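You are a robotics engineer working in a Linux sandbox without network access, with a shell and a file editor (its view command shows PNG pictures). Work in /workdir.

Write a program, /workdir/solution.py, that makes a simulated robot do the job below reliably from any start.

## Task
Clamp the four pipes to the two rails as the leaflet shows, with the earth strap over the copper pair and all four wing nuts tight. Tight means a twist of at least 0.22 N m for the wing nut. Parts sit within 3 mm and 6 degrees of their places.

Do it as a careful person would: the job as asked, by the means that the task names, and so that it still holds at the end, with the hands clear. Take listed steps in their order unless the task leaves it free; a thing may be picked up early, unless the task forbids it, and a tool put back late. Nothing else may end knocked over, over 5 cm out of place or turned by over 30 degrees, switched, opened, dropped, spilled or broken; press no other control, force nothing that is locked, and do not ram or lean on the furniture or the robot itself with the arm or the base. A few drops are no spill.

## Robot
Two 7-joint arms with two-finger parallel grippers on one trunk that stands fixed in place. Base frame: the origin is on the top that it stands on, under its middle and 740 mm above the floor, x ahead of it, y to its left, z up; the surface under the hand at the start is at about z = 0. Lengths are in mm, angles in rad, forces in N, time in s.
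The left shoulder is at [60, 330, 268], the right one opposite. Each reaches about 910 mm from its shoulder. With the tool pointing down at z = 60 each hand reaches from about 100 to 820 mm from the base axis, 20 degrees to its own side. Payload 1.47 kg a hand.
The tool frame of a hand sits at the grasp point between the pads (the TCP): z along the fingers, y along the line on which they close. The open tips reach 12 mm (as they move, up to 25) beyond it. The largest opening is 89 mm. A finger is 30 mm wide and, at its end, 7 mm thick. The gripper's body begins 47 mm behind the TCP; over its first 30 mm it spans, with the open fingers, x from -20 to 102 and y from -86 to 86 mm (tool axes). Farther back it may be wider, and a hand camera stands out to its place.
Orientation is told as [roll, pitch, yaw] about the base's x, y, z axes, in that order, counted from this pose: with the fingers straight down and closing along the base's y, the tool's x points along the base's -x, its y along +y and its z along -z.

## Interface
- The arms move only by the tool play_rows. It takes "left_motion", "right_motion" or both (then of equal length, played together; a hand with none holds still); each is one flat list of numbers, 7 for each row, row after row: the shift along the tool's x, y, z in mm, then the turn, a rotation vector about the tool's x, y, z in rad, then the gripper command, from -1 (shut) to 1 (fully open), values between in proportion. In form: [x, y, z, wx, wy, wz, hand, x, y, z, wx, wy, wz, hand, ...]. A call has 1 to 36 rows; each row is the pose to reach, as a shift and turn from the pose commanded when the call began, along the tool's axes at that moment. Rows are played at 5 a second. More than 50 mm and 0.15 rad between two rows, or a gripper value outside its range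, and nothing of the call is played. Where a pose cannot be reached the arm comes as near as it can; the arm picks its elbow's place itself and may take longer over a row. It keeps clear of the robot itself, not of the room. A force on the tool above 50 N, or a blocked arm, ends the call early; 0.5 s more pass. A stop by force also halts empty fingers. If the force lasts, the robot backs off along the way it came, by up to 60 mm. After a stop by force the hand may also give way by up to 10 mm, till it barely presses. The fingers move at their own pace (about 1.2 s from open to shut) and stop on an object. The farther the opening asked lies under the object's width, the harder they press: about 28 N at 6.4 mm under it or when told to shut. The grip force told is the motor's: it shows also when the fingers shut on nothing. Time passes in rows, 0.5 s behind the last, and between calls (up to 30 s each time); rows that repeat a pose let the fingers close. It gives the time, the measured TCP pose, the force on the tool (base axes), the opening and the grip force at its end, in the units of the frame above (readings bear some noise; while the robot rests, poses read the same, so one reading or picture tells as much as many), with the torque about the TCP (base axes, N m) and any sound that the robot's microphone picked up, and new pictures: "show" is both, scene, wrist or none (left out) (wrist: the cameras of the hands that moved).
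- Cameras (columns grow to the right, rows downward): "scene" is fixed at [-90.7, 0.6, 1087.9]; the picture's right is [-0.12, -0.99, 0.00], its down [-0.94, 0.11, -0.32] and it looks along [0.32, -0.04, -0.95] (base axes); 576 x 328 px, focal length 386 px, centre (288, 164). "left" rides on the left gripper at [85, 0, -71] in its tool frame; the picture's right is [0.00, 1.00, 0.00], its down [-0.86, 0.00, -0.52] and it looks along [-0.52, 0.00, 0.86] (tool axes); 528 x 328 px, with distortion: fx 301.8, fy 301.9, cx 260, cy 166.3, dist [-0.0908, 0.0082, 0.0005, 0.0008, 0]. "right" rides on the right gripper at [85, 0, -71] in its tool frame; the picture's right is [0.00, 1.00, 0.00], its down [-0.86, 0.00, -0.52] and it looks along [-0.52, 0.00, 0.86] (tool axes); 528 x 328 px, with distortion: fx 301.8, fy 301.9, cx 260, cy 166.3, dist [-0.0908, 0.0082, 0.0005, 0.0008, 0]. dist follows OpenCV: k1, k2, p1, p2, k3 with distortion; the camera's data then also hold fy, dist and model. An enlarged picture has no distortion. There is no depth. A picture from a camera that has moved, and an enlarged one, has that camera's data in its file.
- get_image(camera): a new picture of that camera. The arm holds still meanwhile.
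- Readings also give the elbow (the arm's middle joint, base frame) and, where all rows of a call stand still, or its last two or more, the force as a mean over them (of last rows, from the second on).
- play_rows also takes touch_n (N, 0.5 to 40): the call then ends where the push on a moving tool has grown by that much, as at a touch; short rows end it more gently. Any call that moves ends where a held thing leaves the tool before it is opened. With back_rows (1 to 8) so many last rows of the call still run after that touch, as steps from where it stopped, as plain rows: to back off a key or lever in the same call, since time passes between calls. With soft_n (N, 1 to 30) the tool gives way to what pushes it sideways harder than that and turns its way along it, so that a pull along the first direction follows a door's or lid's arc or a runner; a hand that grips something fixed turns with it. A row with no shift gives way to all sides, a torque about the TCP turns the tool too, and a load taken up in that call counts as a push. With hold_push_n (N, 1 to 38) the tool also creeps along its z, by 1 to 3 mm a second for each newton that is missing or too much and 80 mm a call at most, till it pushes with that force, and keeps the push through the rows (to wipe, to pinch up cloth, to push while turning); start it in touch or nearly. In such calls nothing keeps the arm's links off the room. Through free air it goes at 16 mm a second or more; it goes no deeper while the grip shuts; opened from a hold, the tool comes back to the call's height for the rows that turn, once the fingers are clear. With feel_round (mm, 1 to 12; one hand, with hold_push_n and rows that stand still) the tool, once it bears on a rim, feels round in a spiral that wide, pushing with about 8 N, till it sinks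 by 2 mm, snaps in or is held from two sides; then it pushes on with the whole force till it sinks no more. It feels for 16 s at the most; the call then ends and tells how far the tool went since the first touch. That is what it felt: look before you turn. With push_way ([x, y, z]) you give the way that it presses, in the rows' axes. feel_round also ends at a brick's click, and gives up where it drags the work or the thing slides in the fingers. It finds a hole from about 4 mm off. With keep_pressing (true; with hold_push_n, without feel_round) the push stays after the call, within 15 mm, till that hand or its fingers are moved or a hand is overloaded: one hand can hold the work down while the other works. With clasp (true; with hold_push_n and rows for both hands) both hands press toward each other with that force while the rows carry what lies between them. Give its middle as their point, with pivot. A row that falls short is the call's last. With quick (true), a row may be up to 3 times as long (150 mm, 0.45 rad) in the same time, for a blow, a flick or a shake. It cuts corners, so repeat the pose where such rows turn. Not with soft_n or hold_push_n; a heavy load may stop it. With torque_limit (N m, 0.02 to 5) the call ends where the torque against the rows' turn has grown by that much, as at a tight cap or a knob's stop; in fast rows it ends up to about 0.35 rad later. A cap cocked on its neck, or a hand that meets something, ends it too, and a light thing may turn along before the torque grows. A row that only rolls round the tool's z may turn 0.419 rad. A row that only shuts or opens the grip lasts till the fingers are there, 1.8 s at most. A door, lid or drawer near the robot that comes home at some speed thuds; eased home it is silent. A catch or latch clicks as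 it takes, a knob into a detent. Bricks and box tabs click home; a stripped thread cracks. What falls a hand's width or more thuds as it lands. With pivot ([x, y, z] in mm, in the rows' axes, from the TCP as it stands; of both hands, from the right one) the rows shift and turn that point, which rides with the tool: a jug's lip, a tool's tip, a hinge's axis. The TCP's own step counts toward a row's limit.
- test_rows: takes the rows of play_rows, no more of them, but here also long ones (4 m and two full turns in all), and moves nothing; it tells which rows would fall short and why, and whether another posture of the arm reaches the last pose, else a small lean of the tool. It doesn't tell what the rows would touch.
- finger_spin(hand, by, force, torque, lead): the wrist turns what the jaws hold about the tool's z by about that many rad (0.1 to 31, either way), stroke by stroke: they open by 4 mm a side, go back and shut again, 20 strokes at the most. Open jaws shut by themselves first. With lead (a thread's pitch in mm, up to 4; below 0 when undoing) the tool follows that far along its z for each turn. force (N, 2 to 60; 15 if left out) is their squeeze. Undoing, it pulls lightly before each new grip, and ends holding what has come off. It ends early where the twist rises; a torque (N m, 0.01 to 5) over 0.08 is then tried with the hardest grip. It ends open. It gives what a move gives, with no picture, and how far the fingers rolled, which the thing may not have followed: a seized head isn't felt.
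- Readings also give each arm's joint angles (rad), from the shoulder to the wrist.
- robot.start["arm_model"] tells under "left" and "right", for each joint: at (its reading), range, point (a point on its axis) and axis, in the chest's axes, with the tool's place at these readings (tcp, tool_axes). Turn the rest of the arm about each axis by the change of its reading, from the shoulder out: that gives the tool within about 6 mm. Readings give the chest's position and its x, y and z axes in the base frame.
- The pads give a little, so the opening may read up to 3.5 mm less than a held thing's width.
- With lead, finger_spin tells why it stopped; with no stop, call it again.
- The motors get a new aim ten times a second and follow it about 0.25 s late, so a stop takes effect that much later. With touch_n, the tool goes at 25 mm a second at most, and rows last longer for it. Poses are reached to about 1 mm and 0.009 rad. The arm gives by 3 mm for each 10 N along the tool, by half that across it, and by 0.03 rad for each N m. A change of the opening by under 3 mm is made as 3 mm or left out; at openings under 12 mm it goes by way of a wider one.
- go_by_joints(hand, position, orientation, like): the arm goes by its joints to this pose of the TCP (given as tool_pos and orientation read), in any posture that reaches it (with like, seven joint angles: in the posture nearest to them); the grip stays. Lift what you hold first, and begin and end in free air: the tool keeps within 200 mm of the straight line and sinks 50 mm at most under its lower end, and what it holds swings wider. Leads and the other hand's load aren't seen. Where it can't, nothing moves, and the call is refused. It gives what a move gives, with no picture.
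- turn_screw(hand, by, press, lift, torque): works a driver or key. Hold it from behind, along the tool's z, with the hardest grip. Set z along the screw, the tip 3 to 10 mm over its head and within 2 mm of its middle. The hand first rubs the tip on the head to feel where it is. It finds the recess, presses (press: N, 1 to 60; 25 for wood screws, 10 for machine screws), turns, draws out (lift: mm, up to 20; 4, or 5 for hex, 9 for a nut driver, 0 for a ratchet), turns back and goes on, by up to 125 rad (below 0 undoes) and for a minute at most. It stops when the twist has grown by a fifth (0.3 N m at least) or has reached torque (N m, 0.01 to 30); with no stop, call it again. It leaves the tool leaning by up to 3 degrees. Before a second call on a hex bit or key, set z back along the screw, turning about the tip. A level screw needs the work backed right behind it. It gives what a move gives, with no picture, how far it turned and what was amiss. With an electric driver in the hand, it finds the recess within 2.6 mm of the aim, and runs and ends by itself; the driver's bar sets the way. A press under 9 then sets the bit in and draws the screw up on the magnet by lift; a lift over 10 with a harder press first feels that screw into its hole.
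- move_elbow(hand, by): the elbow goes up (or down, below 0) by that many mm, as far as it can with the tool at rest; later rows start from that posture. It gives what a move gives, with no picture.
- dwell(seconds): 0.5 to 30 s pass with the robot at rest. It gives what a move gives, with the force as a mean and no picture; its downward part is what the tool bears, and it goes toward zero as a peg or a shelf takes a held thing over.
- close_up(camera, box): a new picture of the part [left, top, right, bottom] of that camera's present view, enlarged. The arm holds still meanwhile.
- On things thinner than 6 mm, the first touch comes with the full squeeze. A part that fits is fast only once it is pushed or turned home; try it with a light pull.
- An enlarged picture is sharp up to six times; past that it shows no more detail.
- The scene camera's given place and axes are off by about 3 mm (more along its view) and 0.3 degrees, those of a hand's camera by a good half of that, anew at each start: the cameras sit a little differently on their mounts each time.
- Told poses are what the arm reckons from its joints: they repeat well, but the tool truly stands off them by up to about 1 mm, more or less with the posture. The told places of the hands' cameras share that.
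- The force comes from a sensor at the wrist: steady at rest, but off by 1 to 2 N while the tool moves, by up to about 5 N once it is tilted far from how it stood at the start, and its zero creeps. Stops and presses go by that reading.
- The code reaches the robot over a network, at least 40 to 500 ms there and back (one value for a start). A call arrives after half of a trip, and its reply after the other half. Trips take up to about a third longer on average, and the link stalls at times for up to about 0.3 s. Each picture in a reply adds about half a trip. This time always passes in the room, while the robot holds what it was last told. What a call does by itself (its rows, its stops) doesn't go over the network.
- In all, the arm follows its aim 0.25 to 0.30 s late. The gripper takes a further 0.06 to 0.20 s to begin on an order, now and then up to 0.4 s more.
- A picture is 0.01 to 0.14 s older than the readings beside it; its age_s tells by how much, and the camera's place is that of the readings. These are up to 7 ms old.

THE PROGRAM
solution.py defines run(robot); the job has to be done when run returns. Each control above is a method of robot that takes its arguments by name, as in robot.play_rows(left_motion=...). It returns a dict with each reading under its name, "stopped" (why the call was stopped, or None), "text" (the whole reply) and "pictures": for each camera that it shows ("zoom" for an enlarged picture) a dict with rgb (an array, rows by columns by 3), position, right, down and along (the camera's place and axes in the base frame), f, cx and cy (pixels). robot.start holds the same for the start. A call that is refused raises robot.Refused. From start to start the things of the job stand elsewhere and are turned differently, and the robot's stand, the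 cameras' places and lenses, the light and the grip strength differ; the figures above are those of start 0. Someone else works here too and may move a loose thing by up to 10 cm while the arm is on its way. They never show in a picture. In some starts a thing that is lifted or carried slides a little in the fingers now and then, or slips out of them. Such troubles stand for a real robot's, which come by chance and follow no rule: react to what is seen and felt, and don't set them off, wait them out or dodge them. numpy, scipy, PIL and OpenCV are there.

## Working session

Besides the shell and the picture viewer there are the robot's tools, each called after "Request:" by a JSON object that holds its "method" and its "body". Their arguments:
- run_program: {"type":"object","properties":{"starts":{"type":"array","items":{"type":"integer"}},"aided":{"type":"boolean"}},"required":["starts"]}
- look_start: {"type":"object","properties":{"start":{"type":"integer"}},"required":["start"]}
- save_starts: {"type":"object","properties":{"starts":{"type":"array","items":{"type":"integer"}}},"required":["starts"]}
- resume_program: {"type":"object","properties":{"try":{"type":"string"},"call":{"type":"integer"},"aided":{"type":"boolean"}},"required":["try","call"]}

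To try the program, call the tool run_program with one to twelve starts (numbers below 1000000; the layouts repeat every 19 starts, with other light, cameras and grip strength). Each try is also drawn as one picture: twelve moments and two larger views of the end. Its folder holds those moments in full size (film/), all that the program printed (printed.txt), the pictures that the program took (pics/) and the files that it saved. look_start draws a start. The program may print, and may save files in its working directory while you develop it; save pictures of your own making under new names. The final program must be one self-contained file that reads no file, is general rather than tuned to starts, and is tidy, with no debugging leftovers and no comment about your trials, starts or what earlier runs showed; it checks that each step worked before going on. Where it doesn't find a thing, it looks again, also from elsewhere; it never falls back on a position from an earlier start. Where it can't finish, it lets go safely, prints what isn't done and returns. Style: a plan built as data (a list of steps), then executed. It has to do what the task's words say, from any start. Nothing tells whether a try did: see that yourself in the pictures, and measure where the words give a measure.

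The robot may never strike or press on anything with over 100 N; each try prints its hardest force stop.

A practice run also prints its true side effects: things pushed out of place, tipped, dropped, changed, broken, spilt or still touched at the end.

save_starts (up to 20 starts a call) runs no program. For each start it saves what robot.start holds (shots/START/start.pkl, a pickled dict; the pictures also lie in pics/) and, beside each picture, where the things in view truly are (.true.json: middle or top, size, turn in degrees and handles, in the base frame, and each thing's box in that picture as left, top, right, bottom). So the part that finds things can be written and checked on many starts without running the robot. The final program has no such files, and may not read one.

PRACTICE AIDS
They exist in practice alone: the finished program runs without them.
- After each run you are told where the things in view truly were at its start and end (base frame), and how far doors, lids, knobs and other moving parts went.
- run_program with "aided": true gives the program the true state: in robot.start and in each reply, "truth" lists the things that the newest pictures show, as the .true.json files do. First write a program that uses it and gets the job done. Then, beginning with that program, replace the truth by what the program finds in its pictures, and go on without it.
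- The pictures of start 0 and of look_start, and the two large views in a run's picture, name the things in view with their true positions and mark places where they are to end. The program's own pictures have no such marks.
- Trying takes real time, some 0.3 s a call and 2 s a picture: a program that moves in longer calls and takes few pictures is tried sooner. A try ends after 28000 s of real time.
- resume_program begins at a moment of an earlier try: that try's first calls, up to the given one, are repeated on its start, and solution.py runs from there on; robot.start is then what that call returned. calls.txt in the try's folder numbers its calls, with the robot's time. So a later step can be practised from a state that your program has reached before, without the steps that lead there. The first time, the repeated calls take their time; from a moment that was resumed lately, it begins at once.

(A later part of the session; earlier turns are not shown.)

Request:
{"method": "run_program", "body": {"starts": [2,10], "aided": true}}

```text
start 2: the program ran to its end; ended at 475 s after 382 calls; force stops 0; side effects: none; picture: runs/027_start2/film.png
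truly, at the start (base frame, mm): small clamp saddle middle [153.0, 9.0, 11.0], turned 77.0 degrees; small clamp top middle [540.0, -45.0, 11.0], turned -38.0 degrees; hot copper pipe middle [340.0, 403.0, 17.0], turned -90.0 degrees; small clamp saddle middle [219.0, -183.0, 11.0], turned -22.0 degrees; small clamp top middle [286.0, -32.0, 11.0], turned 51.0 degrees; cold copper pipe middle [340.0, 453.0, 17.0], turned -90.0 degrees; large clamp saddle middle [441.0, -56.0, 14.0], turned 108.0 degrees; large clamp top middle [610.0, -132.0, 13.0], turned -8.0 degrees; waste pipe middle [340.0, 508.0, 22.0], turned -90.0 degrees; large clamp saddle middle [309.0, -302.0, 14.0], turned -31.0 degrees; large clamp top middle [426.0, -242.0, 13.0], turned 120.0 degrees; waste pipe middle [340.0, 569.0, 22.0], turned -90.0 degrees; earth strap middle [141.0, 485.0, 10.0], turned -66.0 degrees; wing nut middle [170.0, 112.0, 7.0], turned 152.0 degrees; wing nut middle [109.0, 167.0, 7.0], turned 28.0 degrees; wing nut middle [191.0, 257.0, 7.0], turned -173.0 degrees
truly, at the end (base frame, mm): small clamp saddle middle [404.0, 253.0, 32.0], turned 90.0 degrees; small clamp top middle [540.0, -45.0, 11.0], turned -38.0 degrees; hot copper pipe middle [340.0, 403.0, 17.0], turned -90.0 degrees; small clamp saddle middle [275.0, 252.0, 32.0], turned -90.0 degrees; small clamp top middle [286.0, -32.0, 11.0], turned 51.0 degrees; cold copper pipe middle [340.0, 453.0, 17.0], turned -90.0 degrees; large clamp saddle middle [441.0, -56.0, 14.0], turned 108.0 degrees; large clamp top middle [610.0, -132.0, 13.0], turned -8.0 degrees; waste pipe middle [340.0, 508.0, 22.0], turned -90.0 degrees; large clamp saddle middle [275.0, 134.0, 35.0], turned 90.0 degrees; large clamp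 top middle [426.0, -242.0, 13.0], turned 120.0 degrees; waste pipe middle [340.0, 569.0, 22.0], turned -90.0 degrees; earth strap middle [141.0, 485.0, 10.0], turned -66.0 degrees; wing nut middle [170.0, 112.0, 7.0], turned 152.0 degrees; connector channel middle [170.0, -785.0, 12.0], turned -92.0 degrees; lock bolt middle [212.0, -566.0, 32.0], turned -90.0 degrees
PROBE small saddle on the near rail left b-90 x -2.1:X-4(1) -1.3:X-5(0) -1.2:ok(1) -1.0:ok(1) -0.8:ok(0) -0.1:ok(0) 0.5:ok(0) 0.4:ok(0) 0.6:ok(-0) 0.8:ok(0) 0.7:X-5(0) 1.5:X-5(-1) 2.6:X-4(0)
PROBE small saddle on the near rail left b-90 y -1.7:X-4(0) -2.5:X-4(0) -0.4:X-5(1) -2.2:X-4(-0) -0.4:ok(-0) -0.2:ok(-0) -0.1:ok(-0) 1.0:ok(-0) 1.3:ok(-0) 1.5:ok(-1) 1.8:X-5(-1) 1.7:X-5(-1) 2.0:X-5(-2)
PROBE small saddle on the far rail left b-90 x -2.2:X-4(0) -1.2:ok(3) -1.1:ok(1) -0.8:ok(0) -0.3:ok(0) 0.0:ok(0) -0.5:ok(0) 0.3:ok(0) 0.7:ok(0) 0.9:X-5(-1) 1.5:X-4(-0) 1.3:X-5(-1) 3.0:X-4(0)
PROBE small saddle on the far rail left b-90 y -2.6:X-4(-0) -1.6:X-4(-0) -1.7:X-4(-0) -0.5:X-5(2) -1.0:X-4(0) -0.6:X-5(0) -0.0:ok(0) 0.8:ok(0) 0.9:ok(-0) 1.1:ok(0) 1.2:ok(-0) 1.7:ok(-3) 2.5:X-4(-1)
PROBE large saddle on the near rail right b91 x -2.0:X-5(0) -3.0:X-5(0) -1.5:X-5(1) -0.7:ok(1) -0.7:ok(1) -0.6:ok(0) 0.2:ok(1) -0.2:ok(0) 1.0:ok(0) 1.3:ok(0) 1.1:X-6(0) 2.4:X-5(1) 1.4:ok(-2)
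PROBE large saddle on the near rail right b90 y -2.5:X-5(1) -1.7:ok(1) -1.6:ok(1) -0.5:ok(1) -0.4:ok(1) -0.4:ok(1) -0.1:X-6(0) 0.2:ok(1) 0.3:ok(1) 1.9:X-5(0) 1.3:X-5(1) 1.7:X-5(1) 2.2:X-5(0)
end 474.9 382

start 10: the program ran to its end; ended at 751 s after 623 calls; force stops 0; side effects: none; picture: runs/027_start10/film.png
truly, at the start (base frame, mm): small clamp saddle middle [424.0, -291.0, 11.0], turned 22.0 degrees; small clamp top middle [324.0, -285.0, 11.0], turned -54.0 degrees; hot copper pipe middle [340.0, 153.0, 17.0], turned -90.0 degrees; small clamp top middle [310.0, -393.0, 11.0], turned -138.0 degrees; cold copper pipe middle [340.0, 203.0, 17.0], turned -90.0 degrees; large clamp saddle middle [264.0, -515.0, 14.0], turned 126.0 degrees; large clamp top middle [540.0, -326.0, 13.0], turned -127.0 degrees; waste pipe middle [340.0, 258.0, 22.0], turned -90.0 degrees; large clamp saddle middle [207.0, -379.0, 14.0], turned -131.0 degrees; large clamp top middle [410.0, -421.0, 13.0], turned -86.0 degrees; waste pipe middle [340.0, 319.0, 22.0], turned -90.0 degrees; wing nut middle [488.0, 11.0, 7.0], turned 100.0 degrees; wing nut middle [83.0, -146.0, 7.0], turned 8.0 degrees; wing nut middle [125.0, -59.0, 7.0], turned 17.0 degrees; wing nut middle [460.0, -89.0, 7.0], turned 76.0 degrees; leaflet middle [648.0, -43.0, 133.0], turned -85.0 degrees
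truly, at the end (base frame, mm): small clamp saddle middle [405.0, 1.0, 32.0], turned 90.0 degrees; small clamp top middle [324.0, -285.0, 11.0], turned -54.0 degrees; hot copper pipe middle [340.0, 153.0, 17.0], turned -90.0 degrees; small clamp saddle middle [275.0, 2.0, 32.0], turned -90.0 degrees; small clamp top middle [310.0, -393.0, 11.0], turned -138.0 degrees; cold copper pipe middle [340.0, 203.0, 17.0], turned -90.0 degrees; large clamp saddle middle [264.0, -515.0, 14.0], turned 126.0 degrees; large clamp top middle [540.0, -326.0, 13.0], turned -127.0 degrees; waste pipe middle [340.0, 258.0, 22.0], turned -90.0 degrees; large clamp saddle middle [275.0, -117.0, 35.0], turned 90.0 degrees; large clamp top middle [410.0, -421.0, 13.0], turned -86.0 degrees; waste pipe middle [340.0, 319.0, 22.0], turned -90.0 degrees; wing nut middle [488.0, 11.0, 7.0], turned 100.0 degrees; wing nut middle [83.0, -146.0, 7.0], turned 8.0 degrees; wing nut middle [125.0, -58.0, 7.0], turned 17.0 degrees; wing nut middle [460.0, -89.0, 7.0], turned 76.0 degrees
PROBE small saddle on the near rail left b-90 x -1.5:ok(0) -1.7:ok(0) -1.3:ok(-0) -0.9:ok(-1) -1.0:ok(-0) -0.5:ok(-0) -0.1:ok(-0) 0.2:ok(-0) 0.5:ok(-2) 0.5:X2(-0) 1.3:X3(-0) 2.4:X3(-1) 2.6:X3(-0)
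PROBE small saddle on the near rail left b-90 y -2.6:X3(0) -2.0:X3(0) -1.7:X3(0) -0.9:X2(0) -0.5:X2(0) -0.9:X2(0) 0.2:ok(0) 0.3:ok(0) 1.4:ok(0) 1.3:ok(0) 1.4:ok(-0) 1.4:ok(-3) 2.6:X3(-0)
small saddle on the near rail: the small saddle stays 6 mm over its seat
PROBE small saddle on the near rail left b-90 x -1.3:ok(2) -1.5:ok(0) -1.3:ok(-0) -1.2:ok(-1) -0.9:ok(-1) -0.5:ok(-1) -0.3:ok(-1) 0.5:ok(-1) 0.7:X3(-1) 1.7:X4(-1) 0.9:X3(-1) 2.5:X4(-1) 2.2:X4(-1)
PROBE small saddle on the near rail left b-90 y -2.1:X4(0) -2.0:X3(0) -1.9:X3(0) -0.7:ok(2) -0.8:ok(2) -0.1:ok(0) 0.4:ok(0) 0.6:ok(0) 1.1:ok(0) 1.4:ok(-0) 1.3:ok(-2) 2.0:X3(-1) 3.0:X3(0)
small saddle on the near rail: the small saddle stays 7 mm over its seat
PROBE small saddle on the near rail left b-90 x -1.9:X-4(0) -2.0:X-4(0) -1.2:ok(0) -1.2:ok(-0) -1.1:ok(-1) -0.5:ok(-0) -0.3:ok(-0) 0.1:ok(-0) 0.2:ok(-0) 1.0:X-4(-1) 1.0:X-5(-2) 2.4:X-3(-0) 2.0:X-4(-0)
PROBE small saddle on the near rail left b-90 y -2.5:X-4(0) -2.8:X-4(0) -0.6:X-4(1) -2.0:X-4(0) -0.4:ok(0) -0.5:ok(0) -0.2:ok(0) 0.4:ok(0) 0.9:ok(0) 1.4:ok(0) 1.2:ok(0) 1.3:ok(-2) 2.1:X-4(-1)
PROBE small saddle on the far rail right b90 x -2.2:X-4(-1) -2.3:X-3(-1) -1.6:X-4(-0) -1.4:X-4(-1) -1.1:X-4(-1) -0.4:X-4(-1) 0.2:X-4(-0) 0.3:X-4(-1) 0.4:X-4(-0) 1.5:X-4(-1) 1.9:X-4(-1) 1.7:X-4(-0) 2.7:X-4(-1)
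PROBE small saddle on the far rail right b90 y -2.4:ok(-1) -2.1:ok(-0) -2.3:ok(-1) -1.4:ok(-1) -0.8:ok(-1) -0.9:X-5(-1) -0.2:X-4(-2) 0.5:X-4(-1) 1.1:X-4(-1) 1.4:X-4(-1) 1.3:X-4(-1) 2.1:X-4(-1) 2.2:X-4(-1)
PROBE large saddle on the near rail right b-90 x -2.2:X-4(-2) -1.7:ok(1) -1.6:ok(-2) -0.8:ok(-2) -0.6:ok(-2) -0.6:ok(-2) 0.7:ok(-2) 0.7:X-5(-2) 0.8:X-5(-2) 1.7:X-4(-2) 2.4:X-4(-2) 2.3:X-4(-2) 2.5:X-4(-2)
PROBE large saddle on the near rail right b-90 y -2.3:X-4(-2) -1.0:ok(0) -1.2:ok(1) -1.0:ok(-2) -1.2:ok(-2) -0.1:ok(-2) 0.1:ok(-2) 0.5:ok(-2) 0.7:X-5(-2) 1.4:X-4(-3) 2.0:X-4(-2) 2.3:X-4(-3) 2.2:X-4(-2)
end 751.3 623
```

```bash
cd /workdir && ls . src dev tmp runs | head -150 && wc -l src/*.py dev/*.py
```

```text
.:
dev
pics
runs
shots
solution.py
src
start0
tmp

dev:
base0.py
d1.py
d2.py
e1.py
e10.py
e2.py
e3.py
e4.py
e5.py
e6.py
e7.py
e8.py
e9.py
log.py
probe.py

runs:
002_start1
003_start1
004_start5
005_start5
006_start5
007_start5
008_start11
009_start5
010_start5
011_start5
012_start5
013_start5
014_start5
015_start5
016_start5
017_start5
018_start5
019_start19
019_start20
019_start25
020_start6
021_start6
022_start0
022_start1
022_start10
022_start11
022_start12
022_start2
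022_start3
022_start4
022_start5
022_start7
022_start8
022_start9
023_start13
024_start15
025_start10
025_start2
026_start10
026_start2
027_start10
027_start2

src:
a_core.py
b_kin.py
c_arm.py
d_shapes.py
e_vision.py
f_find.py
g_room.py
h_grasp.py
i_job.py
j_plan.py

tmp:
all.pkl
cal.pkl
ds.py
fx.pkl
g.png
g2.png
geo.py
grid.py
last.sh
lst.py
m1.png
m2.png
maps.py
mk.sh
mont.py
o1
o2
sub.py
sv.pkl
t1.py
t2.py
t3.py
t4.py
t5.py
t6.py
t_cal.py
t_cal2.py
t_cal3.py
t_clut.py
t_col.py
t_det.py
t_det2.py
t_det3.py
t_fix.py
t_gr.py
t_hand.py
t_nut.py
    94 src/a_core.py
    68 src/b_kin.py
   173 src/c_arm.py
   222 src/d_shapes.py
   151 src/e_vision.py
   251 src/f_find.py
   160 src/g_room.py
   179 src/h_grasp.py
   456 src/i_job.py
    94 src/j_plan.py
   110 dev/base0.py
    63 dev/d1.py
    20 dev/d2.py
    23 dev/e1.py
    15 dev/e10.py
    31 dev/e2.py
    29 dev/e3.py
    37 dev/e4.py
    26 dev/e5.py
    30 dev/e6.py
    21 dev/e7.py
    23 dev/e8.py
    18 dev/e9.py
    83 dev/log.py
    22 dev/probe.py
  2399 total
```

```bash
cd /workdir && cat src/a_core.py src/b_kin.py src/c_arm.py
```

```text
"""Clamp four pipes to two rails: saddles, pipes, tops, earth strap, wing nuts.

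Lengths are in mm and angles in degrees unless a name says otherwise. A pose is a 4 x 4 matrix.
"""
from dataclasses import dataclass, replace
from functools import lru_cache
from itertools import product

import cv2
import numpy as np
from scipy.spatial.transform import Rotation

# ---------------------------------------------------------------------------------------------
# Poses
# ---------------------------------------------------------------------------------------------


def pose(position=(0, 0, 0), axes=np.eye(3)):
    matrix = np.eye(4)
    matrix[:3, :3], matrix[:3, 3] = axes, position
    return matrix


def shift(x=0.0, y=0.0, z=0.0):
    return pose((x, y, z))


@lru_cache(2048)
def turn(axis, angle):
    return pose(axes=Rotation.from_euler(axis, angle, degrees=True).as_matrix())


def nudge(six):
    """The pose of a shift and a rotation vector (rad)."""
    return pose(six[:3], Rotation.from_rotvec(six[3:]).as_matrix())


def inverse(matrix):
    return pose(-matrix[:3, :3].T @ matrix[:3, 3], matrix[:3, :3].T)


def moved(matrix, points):
    return np.asarray(points) @ np.swapaxes(matrix[..., :3, :3], -1, -2) + (
        matrix[:3, 3] if matrix.ndim == 2 else matrix[..., None, :3, 3])


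def between(a, b):
    """Shift and rotation vector (rad) that lead from pose a to pose b, in a's axes."""
    step = inverse(a) @ b
    return np.r_[step[:3, 3], Rotation.from_matrix(step[:3, :3]).as_rotvec()]


def distance(a, b):
    return float(np.linalg.norm(a[:3, 3] - b[:3, 3]))


def angle_between(a, b):
    return float(np.degrees(np.linalg.norm(between(a, b)[3:])))


def heading(matrix):
    return float(np.degrees(np.arctan2(matrix[1, 0], matrix[0, 0])))


def unit(vectors):
    return vectors / (np.linalg.norm(vectors, axis=-1, keepdims=True) + 1e-12)


def downward(position, bearing, pitch=0.0):
    """Tool pose with the fingers down, the camera toward bearing and the camera tipped up by pitch."""
    return shift(*position) @ turn('z', bearing) @ turn('y', -pitch) @ turn('x', 180)


def raised(matrix, height):
    return shift(z=height) @ matrix


def lean(tools):
    """How far the fingers point away from straight down."""
    return np.degrees(np.arccos(np.clip(-np.asarray(tools)[..., 2, 2], -1, 1)))


class Trouble(Exception):
    """A step didn't work."""


class Missing(Trouble):
    """A part isn't where it should be."""

    def __init__(self, message, near):
        super().__init__(message)
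        self.near = near


# ---------------------------------------------------------------------------------------------
# Kinematics
# ---------------------------------------------------------------------------------------------

WRIST_LENGTH = 247


class Chain:
    """Forward and inverse kinematics of one arm, for many postures at once."""

    def __init__(self, start, side):
        model = start['arm_model'][side]
        chest = pose(start['chest position'], np.array(start['chest axes'], float).T)
        self.at, self.limits = np.array(model['at']), np.array(model['range'])
        self.points = moved(chest, model['point'])
        self.axes = unit(np.array(model['axis']) @ chest[:3, :3].T)
        self.tool = chest @ pose(model['tcp'], Rotation.from_matrix(np.array(model['tool_axes']).T).as_matrix())
        self.skew = np.cross(np.eye(3)[None], self.axes[:, None])
        self.shoulder = self.points[0]

    def forward(self, joints):
        """Tool poses, and a point and the axis of each joint."""
        count = len(joints)
        axes, offset = np.tile(np.eye(3), (count, 1, 1)), np.zeros((count, 3))
        points, directions = np.empty((count, 7, 3)), np.empty((count, 7, 3))
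        for i, skew in enumerate(self.skew):
            points[:, i], directions[:, i] = axes @ self.points[i] + offset, axes @ self.axes[i]
            angle = (joints[:, i] - self.at[i])[:, None, None]
            axes = axes @ (np.eye(3) + np.sin(angle) * skew + (1 - np.cos(angle)) * (skew @ skew))
            offset = points[:, i] - axes @ self.points[i]
        tools = np.tile(np.eye(4), (count, 1, 1))
        tools[:, :3, :3], tools[:, :3, 3] = axes @ self.tool[:3, :3], axes @ self.tool[:3, 3] + offset
        return tools, points, directions

    def postures(self, goals):
        """Postures with the elbow up that reach the goals, and which of them do."""
        goals = np.asarray(goals).reshape(-1, 4, 4)
        wrist = goals[:, :3, 3] - WRIST_LENGTH * goals[:, :3, 2] - self.shoulder
        joints, reached = np.zeros((len(goals), 7)), np.zeros(len(goals), bool)
        for twist in (0, 1.3, -1.3):
            left = ~reached & (np.linalg.norm(wrist, axis=1) < 780) & ((twist == 0) | (lean(goals) > 25))
            if left.any():
                seeds = np.tile([0, 0, 0, 2.0, twist, 1.1, 0], (left.sum(), 1))
                seeds[:, 0] = np.arctan2(wrist[left, 1], wrist[left, 0]) * np.sign(self.axes[0, 2])
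                joints[left], reached[left] = self.solve(goals[left], seeds)
                reached &= np.abs(joints[:, 4]) < 2.2
        return joints, reached

    def solve(self, goals, seeds):
        """Postures near the seeds that reach the goals, and which of them do."""
        goals, joints = np.asarray(goals), np.array(seeds, float)
        for _ in range(30):
            tools, points, directions = self.forward(joints)
            twist = Rotation.from_matrix(goals[:, :3, :3] @ tools[:, :3, :3].transpose(0, 2, 1)).as_rotvec()
            error = np.c_[(goals[:, :3, 3] - tools[:, :3, 3]) / 200, twist]
            if np.abs(error).max() < 1e-4:
                break
            jacobian = np.concatenate([np.cross(directions, tools[:, None, :3, 3] - points) / 200, directions], 2)
            jacobian[:, 2] = 0
            square = jacobian.transpose(0, 2, 1) @ jacobian + 2e-3 * np.eye(6)
            step = (jacobian @ np.linalg.solve(square, error[..., None]))[..., 0]
            joints += step * np.minimum(1, 0.5 / (np.abs(step).max(1, keepdims=True) + 1e-9))
            joints[:, :6] = np.clip(joints[:, :6], self.limits[:6, 0], self.limits[:6, 1])
            joints[:, 6] = (joints[:, 6] + np.pi) % (2 * np.pi) - np.pi
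        within = np.abs(joints[:, 6]) < self.limits[6, 1] - 0.05
        return joints, (np.linalg.norm(error, axis=1) < 3e-3) & within


# ---------------------------------------------------------------------------------------------
# One arm with its gripper and camera
# ---------------------------------------------------------------------------------------------

FULL_OPENING = 88.8
LEVEL = turn('y', 180)
CAMERA = pose((85, 0, -71), np.array([[0, 1, 0], [-0.856, 0, -0.517], [-0.517, 0, 0.856]]).T)
CAMERA[:3, :3] = Rotation.from_matrix(CAMERA[:3, :3]).as_matrix()
CAMERA_PITCH, CAMERA_FOCAL, CAMERA_SIZE = 31.1, 301.8, np.array([528, 328])
CAMERA_CENTRE = np.array([260, 166.3])


def tip_length(opening):
    """How far the finger tips reach beyond the TCP."""
    return np.sqrt(55 ** 2 - (opening / 2 - 8.93) ** 2) - 30.04


class Picture:
    """A picture without distortion, with the pose of its camera and of the tool that carries it."""

    def __init__(self, data, opening, mount=np.eye(4)):
        axes = Rotation.from_matrix(np.array([data['right'], data['down'], data['along']]).T).as_matrix()
        self.rgb = np.ascontiguousarray(data['rgb'][..., :3])
        self.told, self.opening, self.covers = pose(data['position'], axes), opening, {}
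        self.camera, self.tool = self.told @ mount, self.told @ inverse(CAMERA)
        self.focal, self.centre = data['f'], np.array([data['cx'], data['cy']]) - 0.5
        self.size = np.array(self.rgb.shape[1::-1])

    @property
    def eye(self):
        return self.camera[:3, 3]

    def local(self, points):
        return (points - self.eye) @ self.camera[:3, :3]

    def pixels(self, points):
        local = self.local(points)
        return self.focal * local[..., :2] / np.maximum(local[..., 2:], 1) + self.centre

    def rays(self, pixels):
        flat = (np.asarray(pixels, float) - self.centre) / self.focal
        return np.concatenate([flat, np.ones_like(flat[..., :1])], -1) @ self.camera[:3, :3].T

    def at_height(self, pixels, height):
        rays = self.rays(pixels)
        return self.eye + rays * (height - self.eye[2]) / rays[..., 2:]

    def contains(self, pixels, margin=0):
        return np.all((pixels >= margin) & (pixels <= self.size - 1 - margin), -1)

    def cover(self, shape, place):
        """The drawing of a thing that stays where it is."""
        key = shape, place.tobytes(), self.camera.tobytes()
        if key not in self.covers:
            self.covers[key] = shape.draw(self, place).astype(np.int16)
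        return self.covers[key]

    def shown(self, things):
        """Those of the things that may come into the picture."""
        def inside(shape, place):
            local = self.local(moved(place, shape.middle))
            return np.all(np.abs(self.focal * local[:2] + (self.centre - self.size / 2) * local[2])
                          < self.size / 2 * local[2] + 1.5 * shape.radius * self.focal)
        return [thing for thing in things if inside(*thing)]


class Arm:
    def __init__(self, robot, side):
        self.robot, self.side, self.chain = robot, side, Chain(robot.start, side)
        self.mount, self.load = np.eye(4), None
        x, y, _ = self.chain.shoulder
        self.parking = downward((x + 70, y + np.sign(y) * 370, 380), np.sign(y) * 79)
        self.read(robot.start)
        self.aim, self.grip = self.tool, FULL_OPENING

    def read(self, reply):
        def own(name):
            return reply[f'{self.side}_{name}']
        self.tool = pose(own('tool_pos'), Rotation.from_euler('xyz', own('orientation')).as_matrix()) @ LEVEL
        self.joints, self.opening = np.array(own('joint angles')), own('opening')
        self.force, self.torque = np.array(own('ft_force')), np.array(own('torque'))
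        return reply

    def radius(self, point):
        return float(np.linalg.norm(point[:2] - self.chain.shoulder[:2]))

    def rows(self, path, grips):
        rows = np.c_[[between(self.aim, goal) for goal in path], np.clip(2 * np.array(grips) / FULL_OPENING - 1, -1, 1)]
        for last, row in zip(rows, rows[1:]):
            if last[3:6] @ row[3:6] < -4:
                row[3:6] -= 2 * np.pi * unit(row[3:6])
        return {f'{self.side}_motion': rows.ravel().tolist()}

    def can(self, path):
        """Whether the arm can follow the poses without meeting its limits or the robot itself."""
        return 'every row is in reach' in self.robot.test_rows(**self.rows(path, [self.grip] * len(path)))['text']

    def could(self, goal):
        """Whether any posture of the arm reaches the pose."""
        text = self.robot.test_rows(**self.rows([goal], [self.grip]))['text']
        self.text = text
        return 'every row is in reach' in text or 'another posture' in text

    def check_load(self, stop):
        if self.load and (self.opening < 2 or 'left the tool' in (stop or '')):
            name, self.load = self.load.kind.name, None
            raise Missing(f'the {name} slipped out of the fingers', self.tool[:3, 3])

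    def jump(self, goal, like):
        """Go by the joints; tells whether the robot found a way."""
        angles = Rotation.from_matrix((goal @ LEVEL)[:3, :3]).as_euler('xyz')
        try:
            reply = self.read(self.robot.go_by_joints(
                hand=self.side, position=goal[:3, 3].tolist(), orientation=angles.tolist(), like=list(map(float, like))))
        except self.robot.Refused:
            return False
        arrived = not reply['stopped'] and distance(self.tool, goal) < 4
        self.aim = goal if arrived else self.tool
        self.check_load(reply['stopped'])
        return arrived

    def play(self, path, grips=None, **options):
        """Play poses as rows; tells why the robot stopped, or None."""
        grips = grips or [self.grip] * len(path)
        self.grip = grips[-1]
        for first in range(0, len(path), 36):
            part = slice(first, first + 36)
            reply = self.read(self.robot.play_rows(**self.rows(path[part], grips[part]), **options))
            stop = reply['stopped'] or ('out of reach' if 'out of reach' in reply['text'] else None)
            self.aim = self.tool if stop or 'hold_push_n' in options else path[part][-1]
            self.check_load(stop)
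            if stop:
                return stop
        return None

    def line(self, goal, step=45.0, start=None):
        """Poses along the straight way to the goal."""
        start = self.aim if start is None else start
        way = between(start, goal)
        count = int(max(1, np.ceil(np.linalg.norm(way[:3]) / step), np.ceil(np.linalg.norm(way[3:]) / 0.14)))
        return [start @ nudge(way * (i + 1) / count) for i in range(count)]

    def go(self, goal, step=45.0, **options):
        return self.play(self.line(goal, step), **options)

    def set_grip(self, opening):
        return self.play([self.aim], [opening])

    def photo(self, box=(0, 0, *CAMERA_SIZE)):
        reply = self.robot.close_up(camera=self.side, box=[int(v) for v in box])
        picture = Picture(reply['pictures']['zoom'], self.opening, self.mount)
        self.tool = picture.tool
        return picture

    def photo_of(self, points, margin):
        """An enlarged picture that holds the points, with a margin in mm."""
        local = moved(inverse(self.tool @ CAMERA), points)
        flat = local[:, :2] / local[:, 2:]
        flat = flat * (1 - 0.085 * np.minimum(1.2, (flat ** 2).sum(1, keepdims=True)))
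        low, high = CAMERA_FOCAL * flat.min(0) + CAMERA_CENTRE, CAMERA_FOCAL * flat.max(0) + CAMERA_CENTRE
        size = high - low + 2 * margin * CAMERA_FOCAL / local[:, 2].mean()
        size = CAMERA_SIZE * np.clip((size / CAMERA_SIZE).max(), 1 / 6, 1)
        corner = np.clip((low + high - size) / 2, 0, CAMERA_SIZE - size)
        return self.photo(np.round([*corner, *(corner + size)]))


def viewpoint(target, bearing, reach, pitch=CAMERA_PITCH, above=0.0):
    """Tool pose from which the camera sees the target at that distance, so many degrees above the picture's middle."""
    tool = downward((0, 0, 0), bearing, pitch)
    seen = moved(tool @ CAMERA @ turn('x', above), [0, 0, reach])
    return shift(*(np.asarray(target) - seen)) @ tool
```

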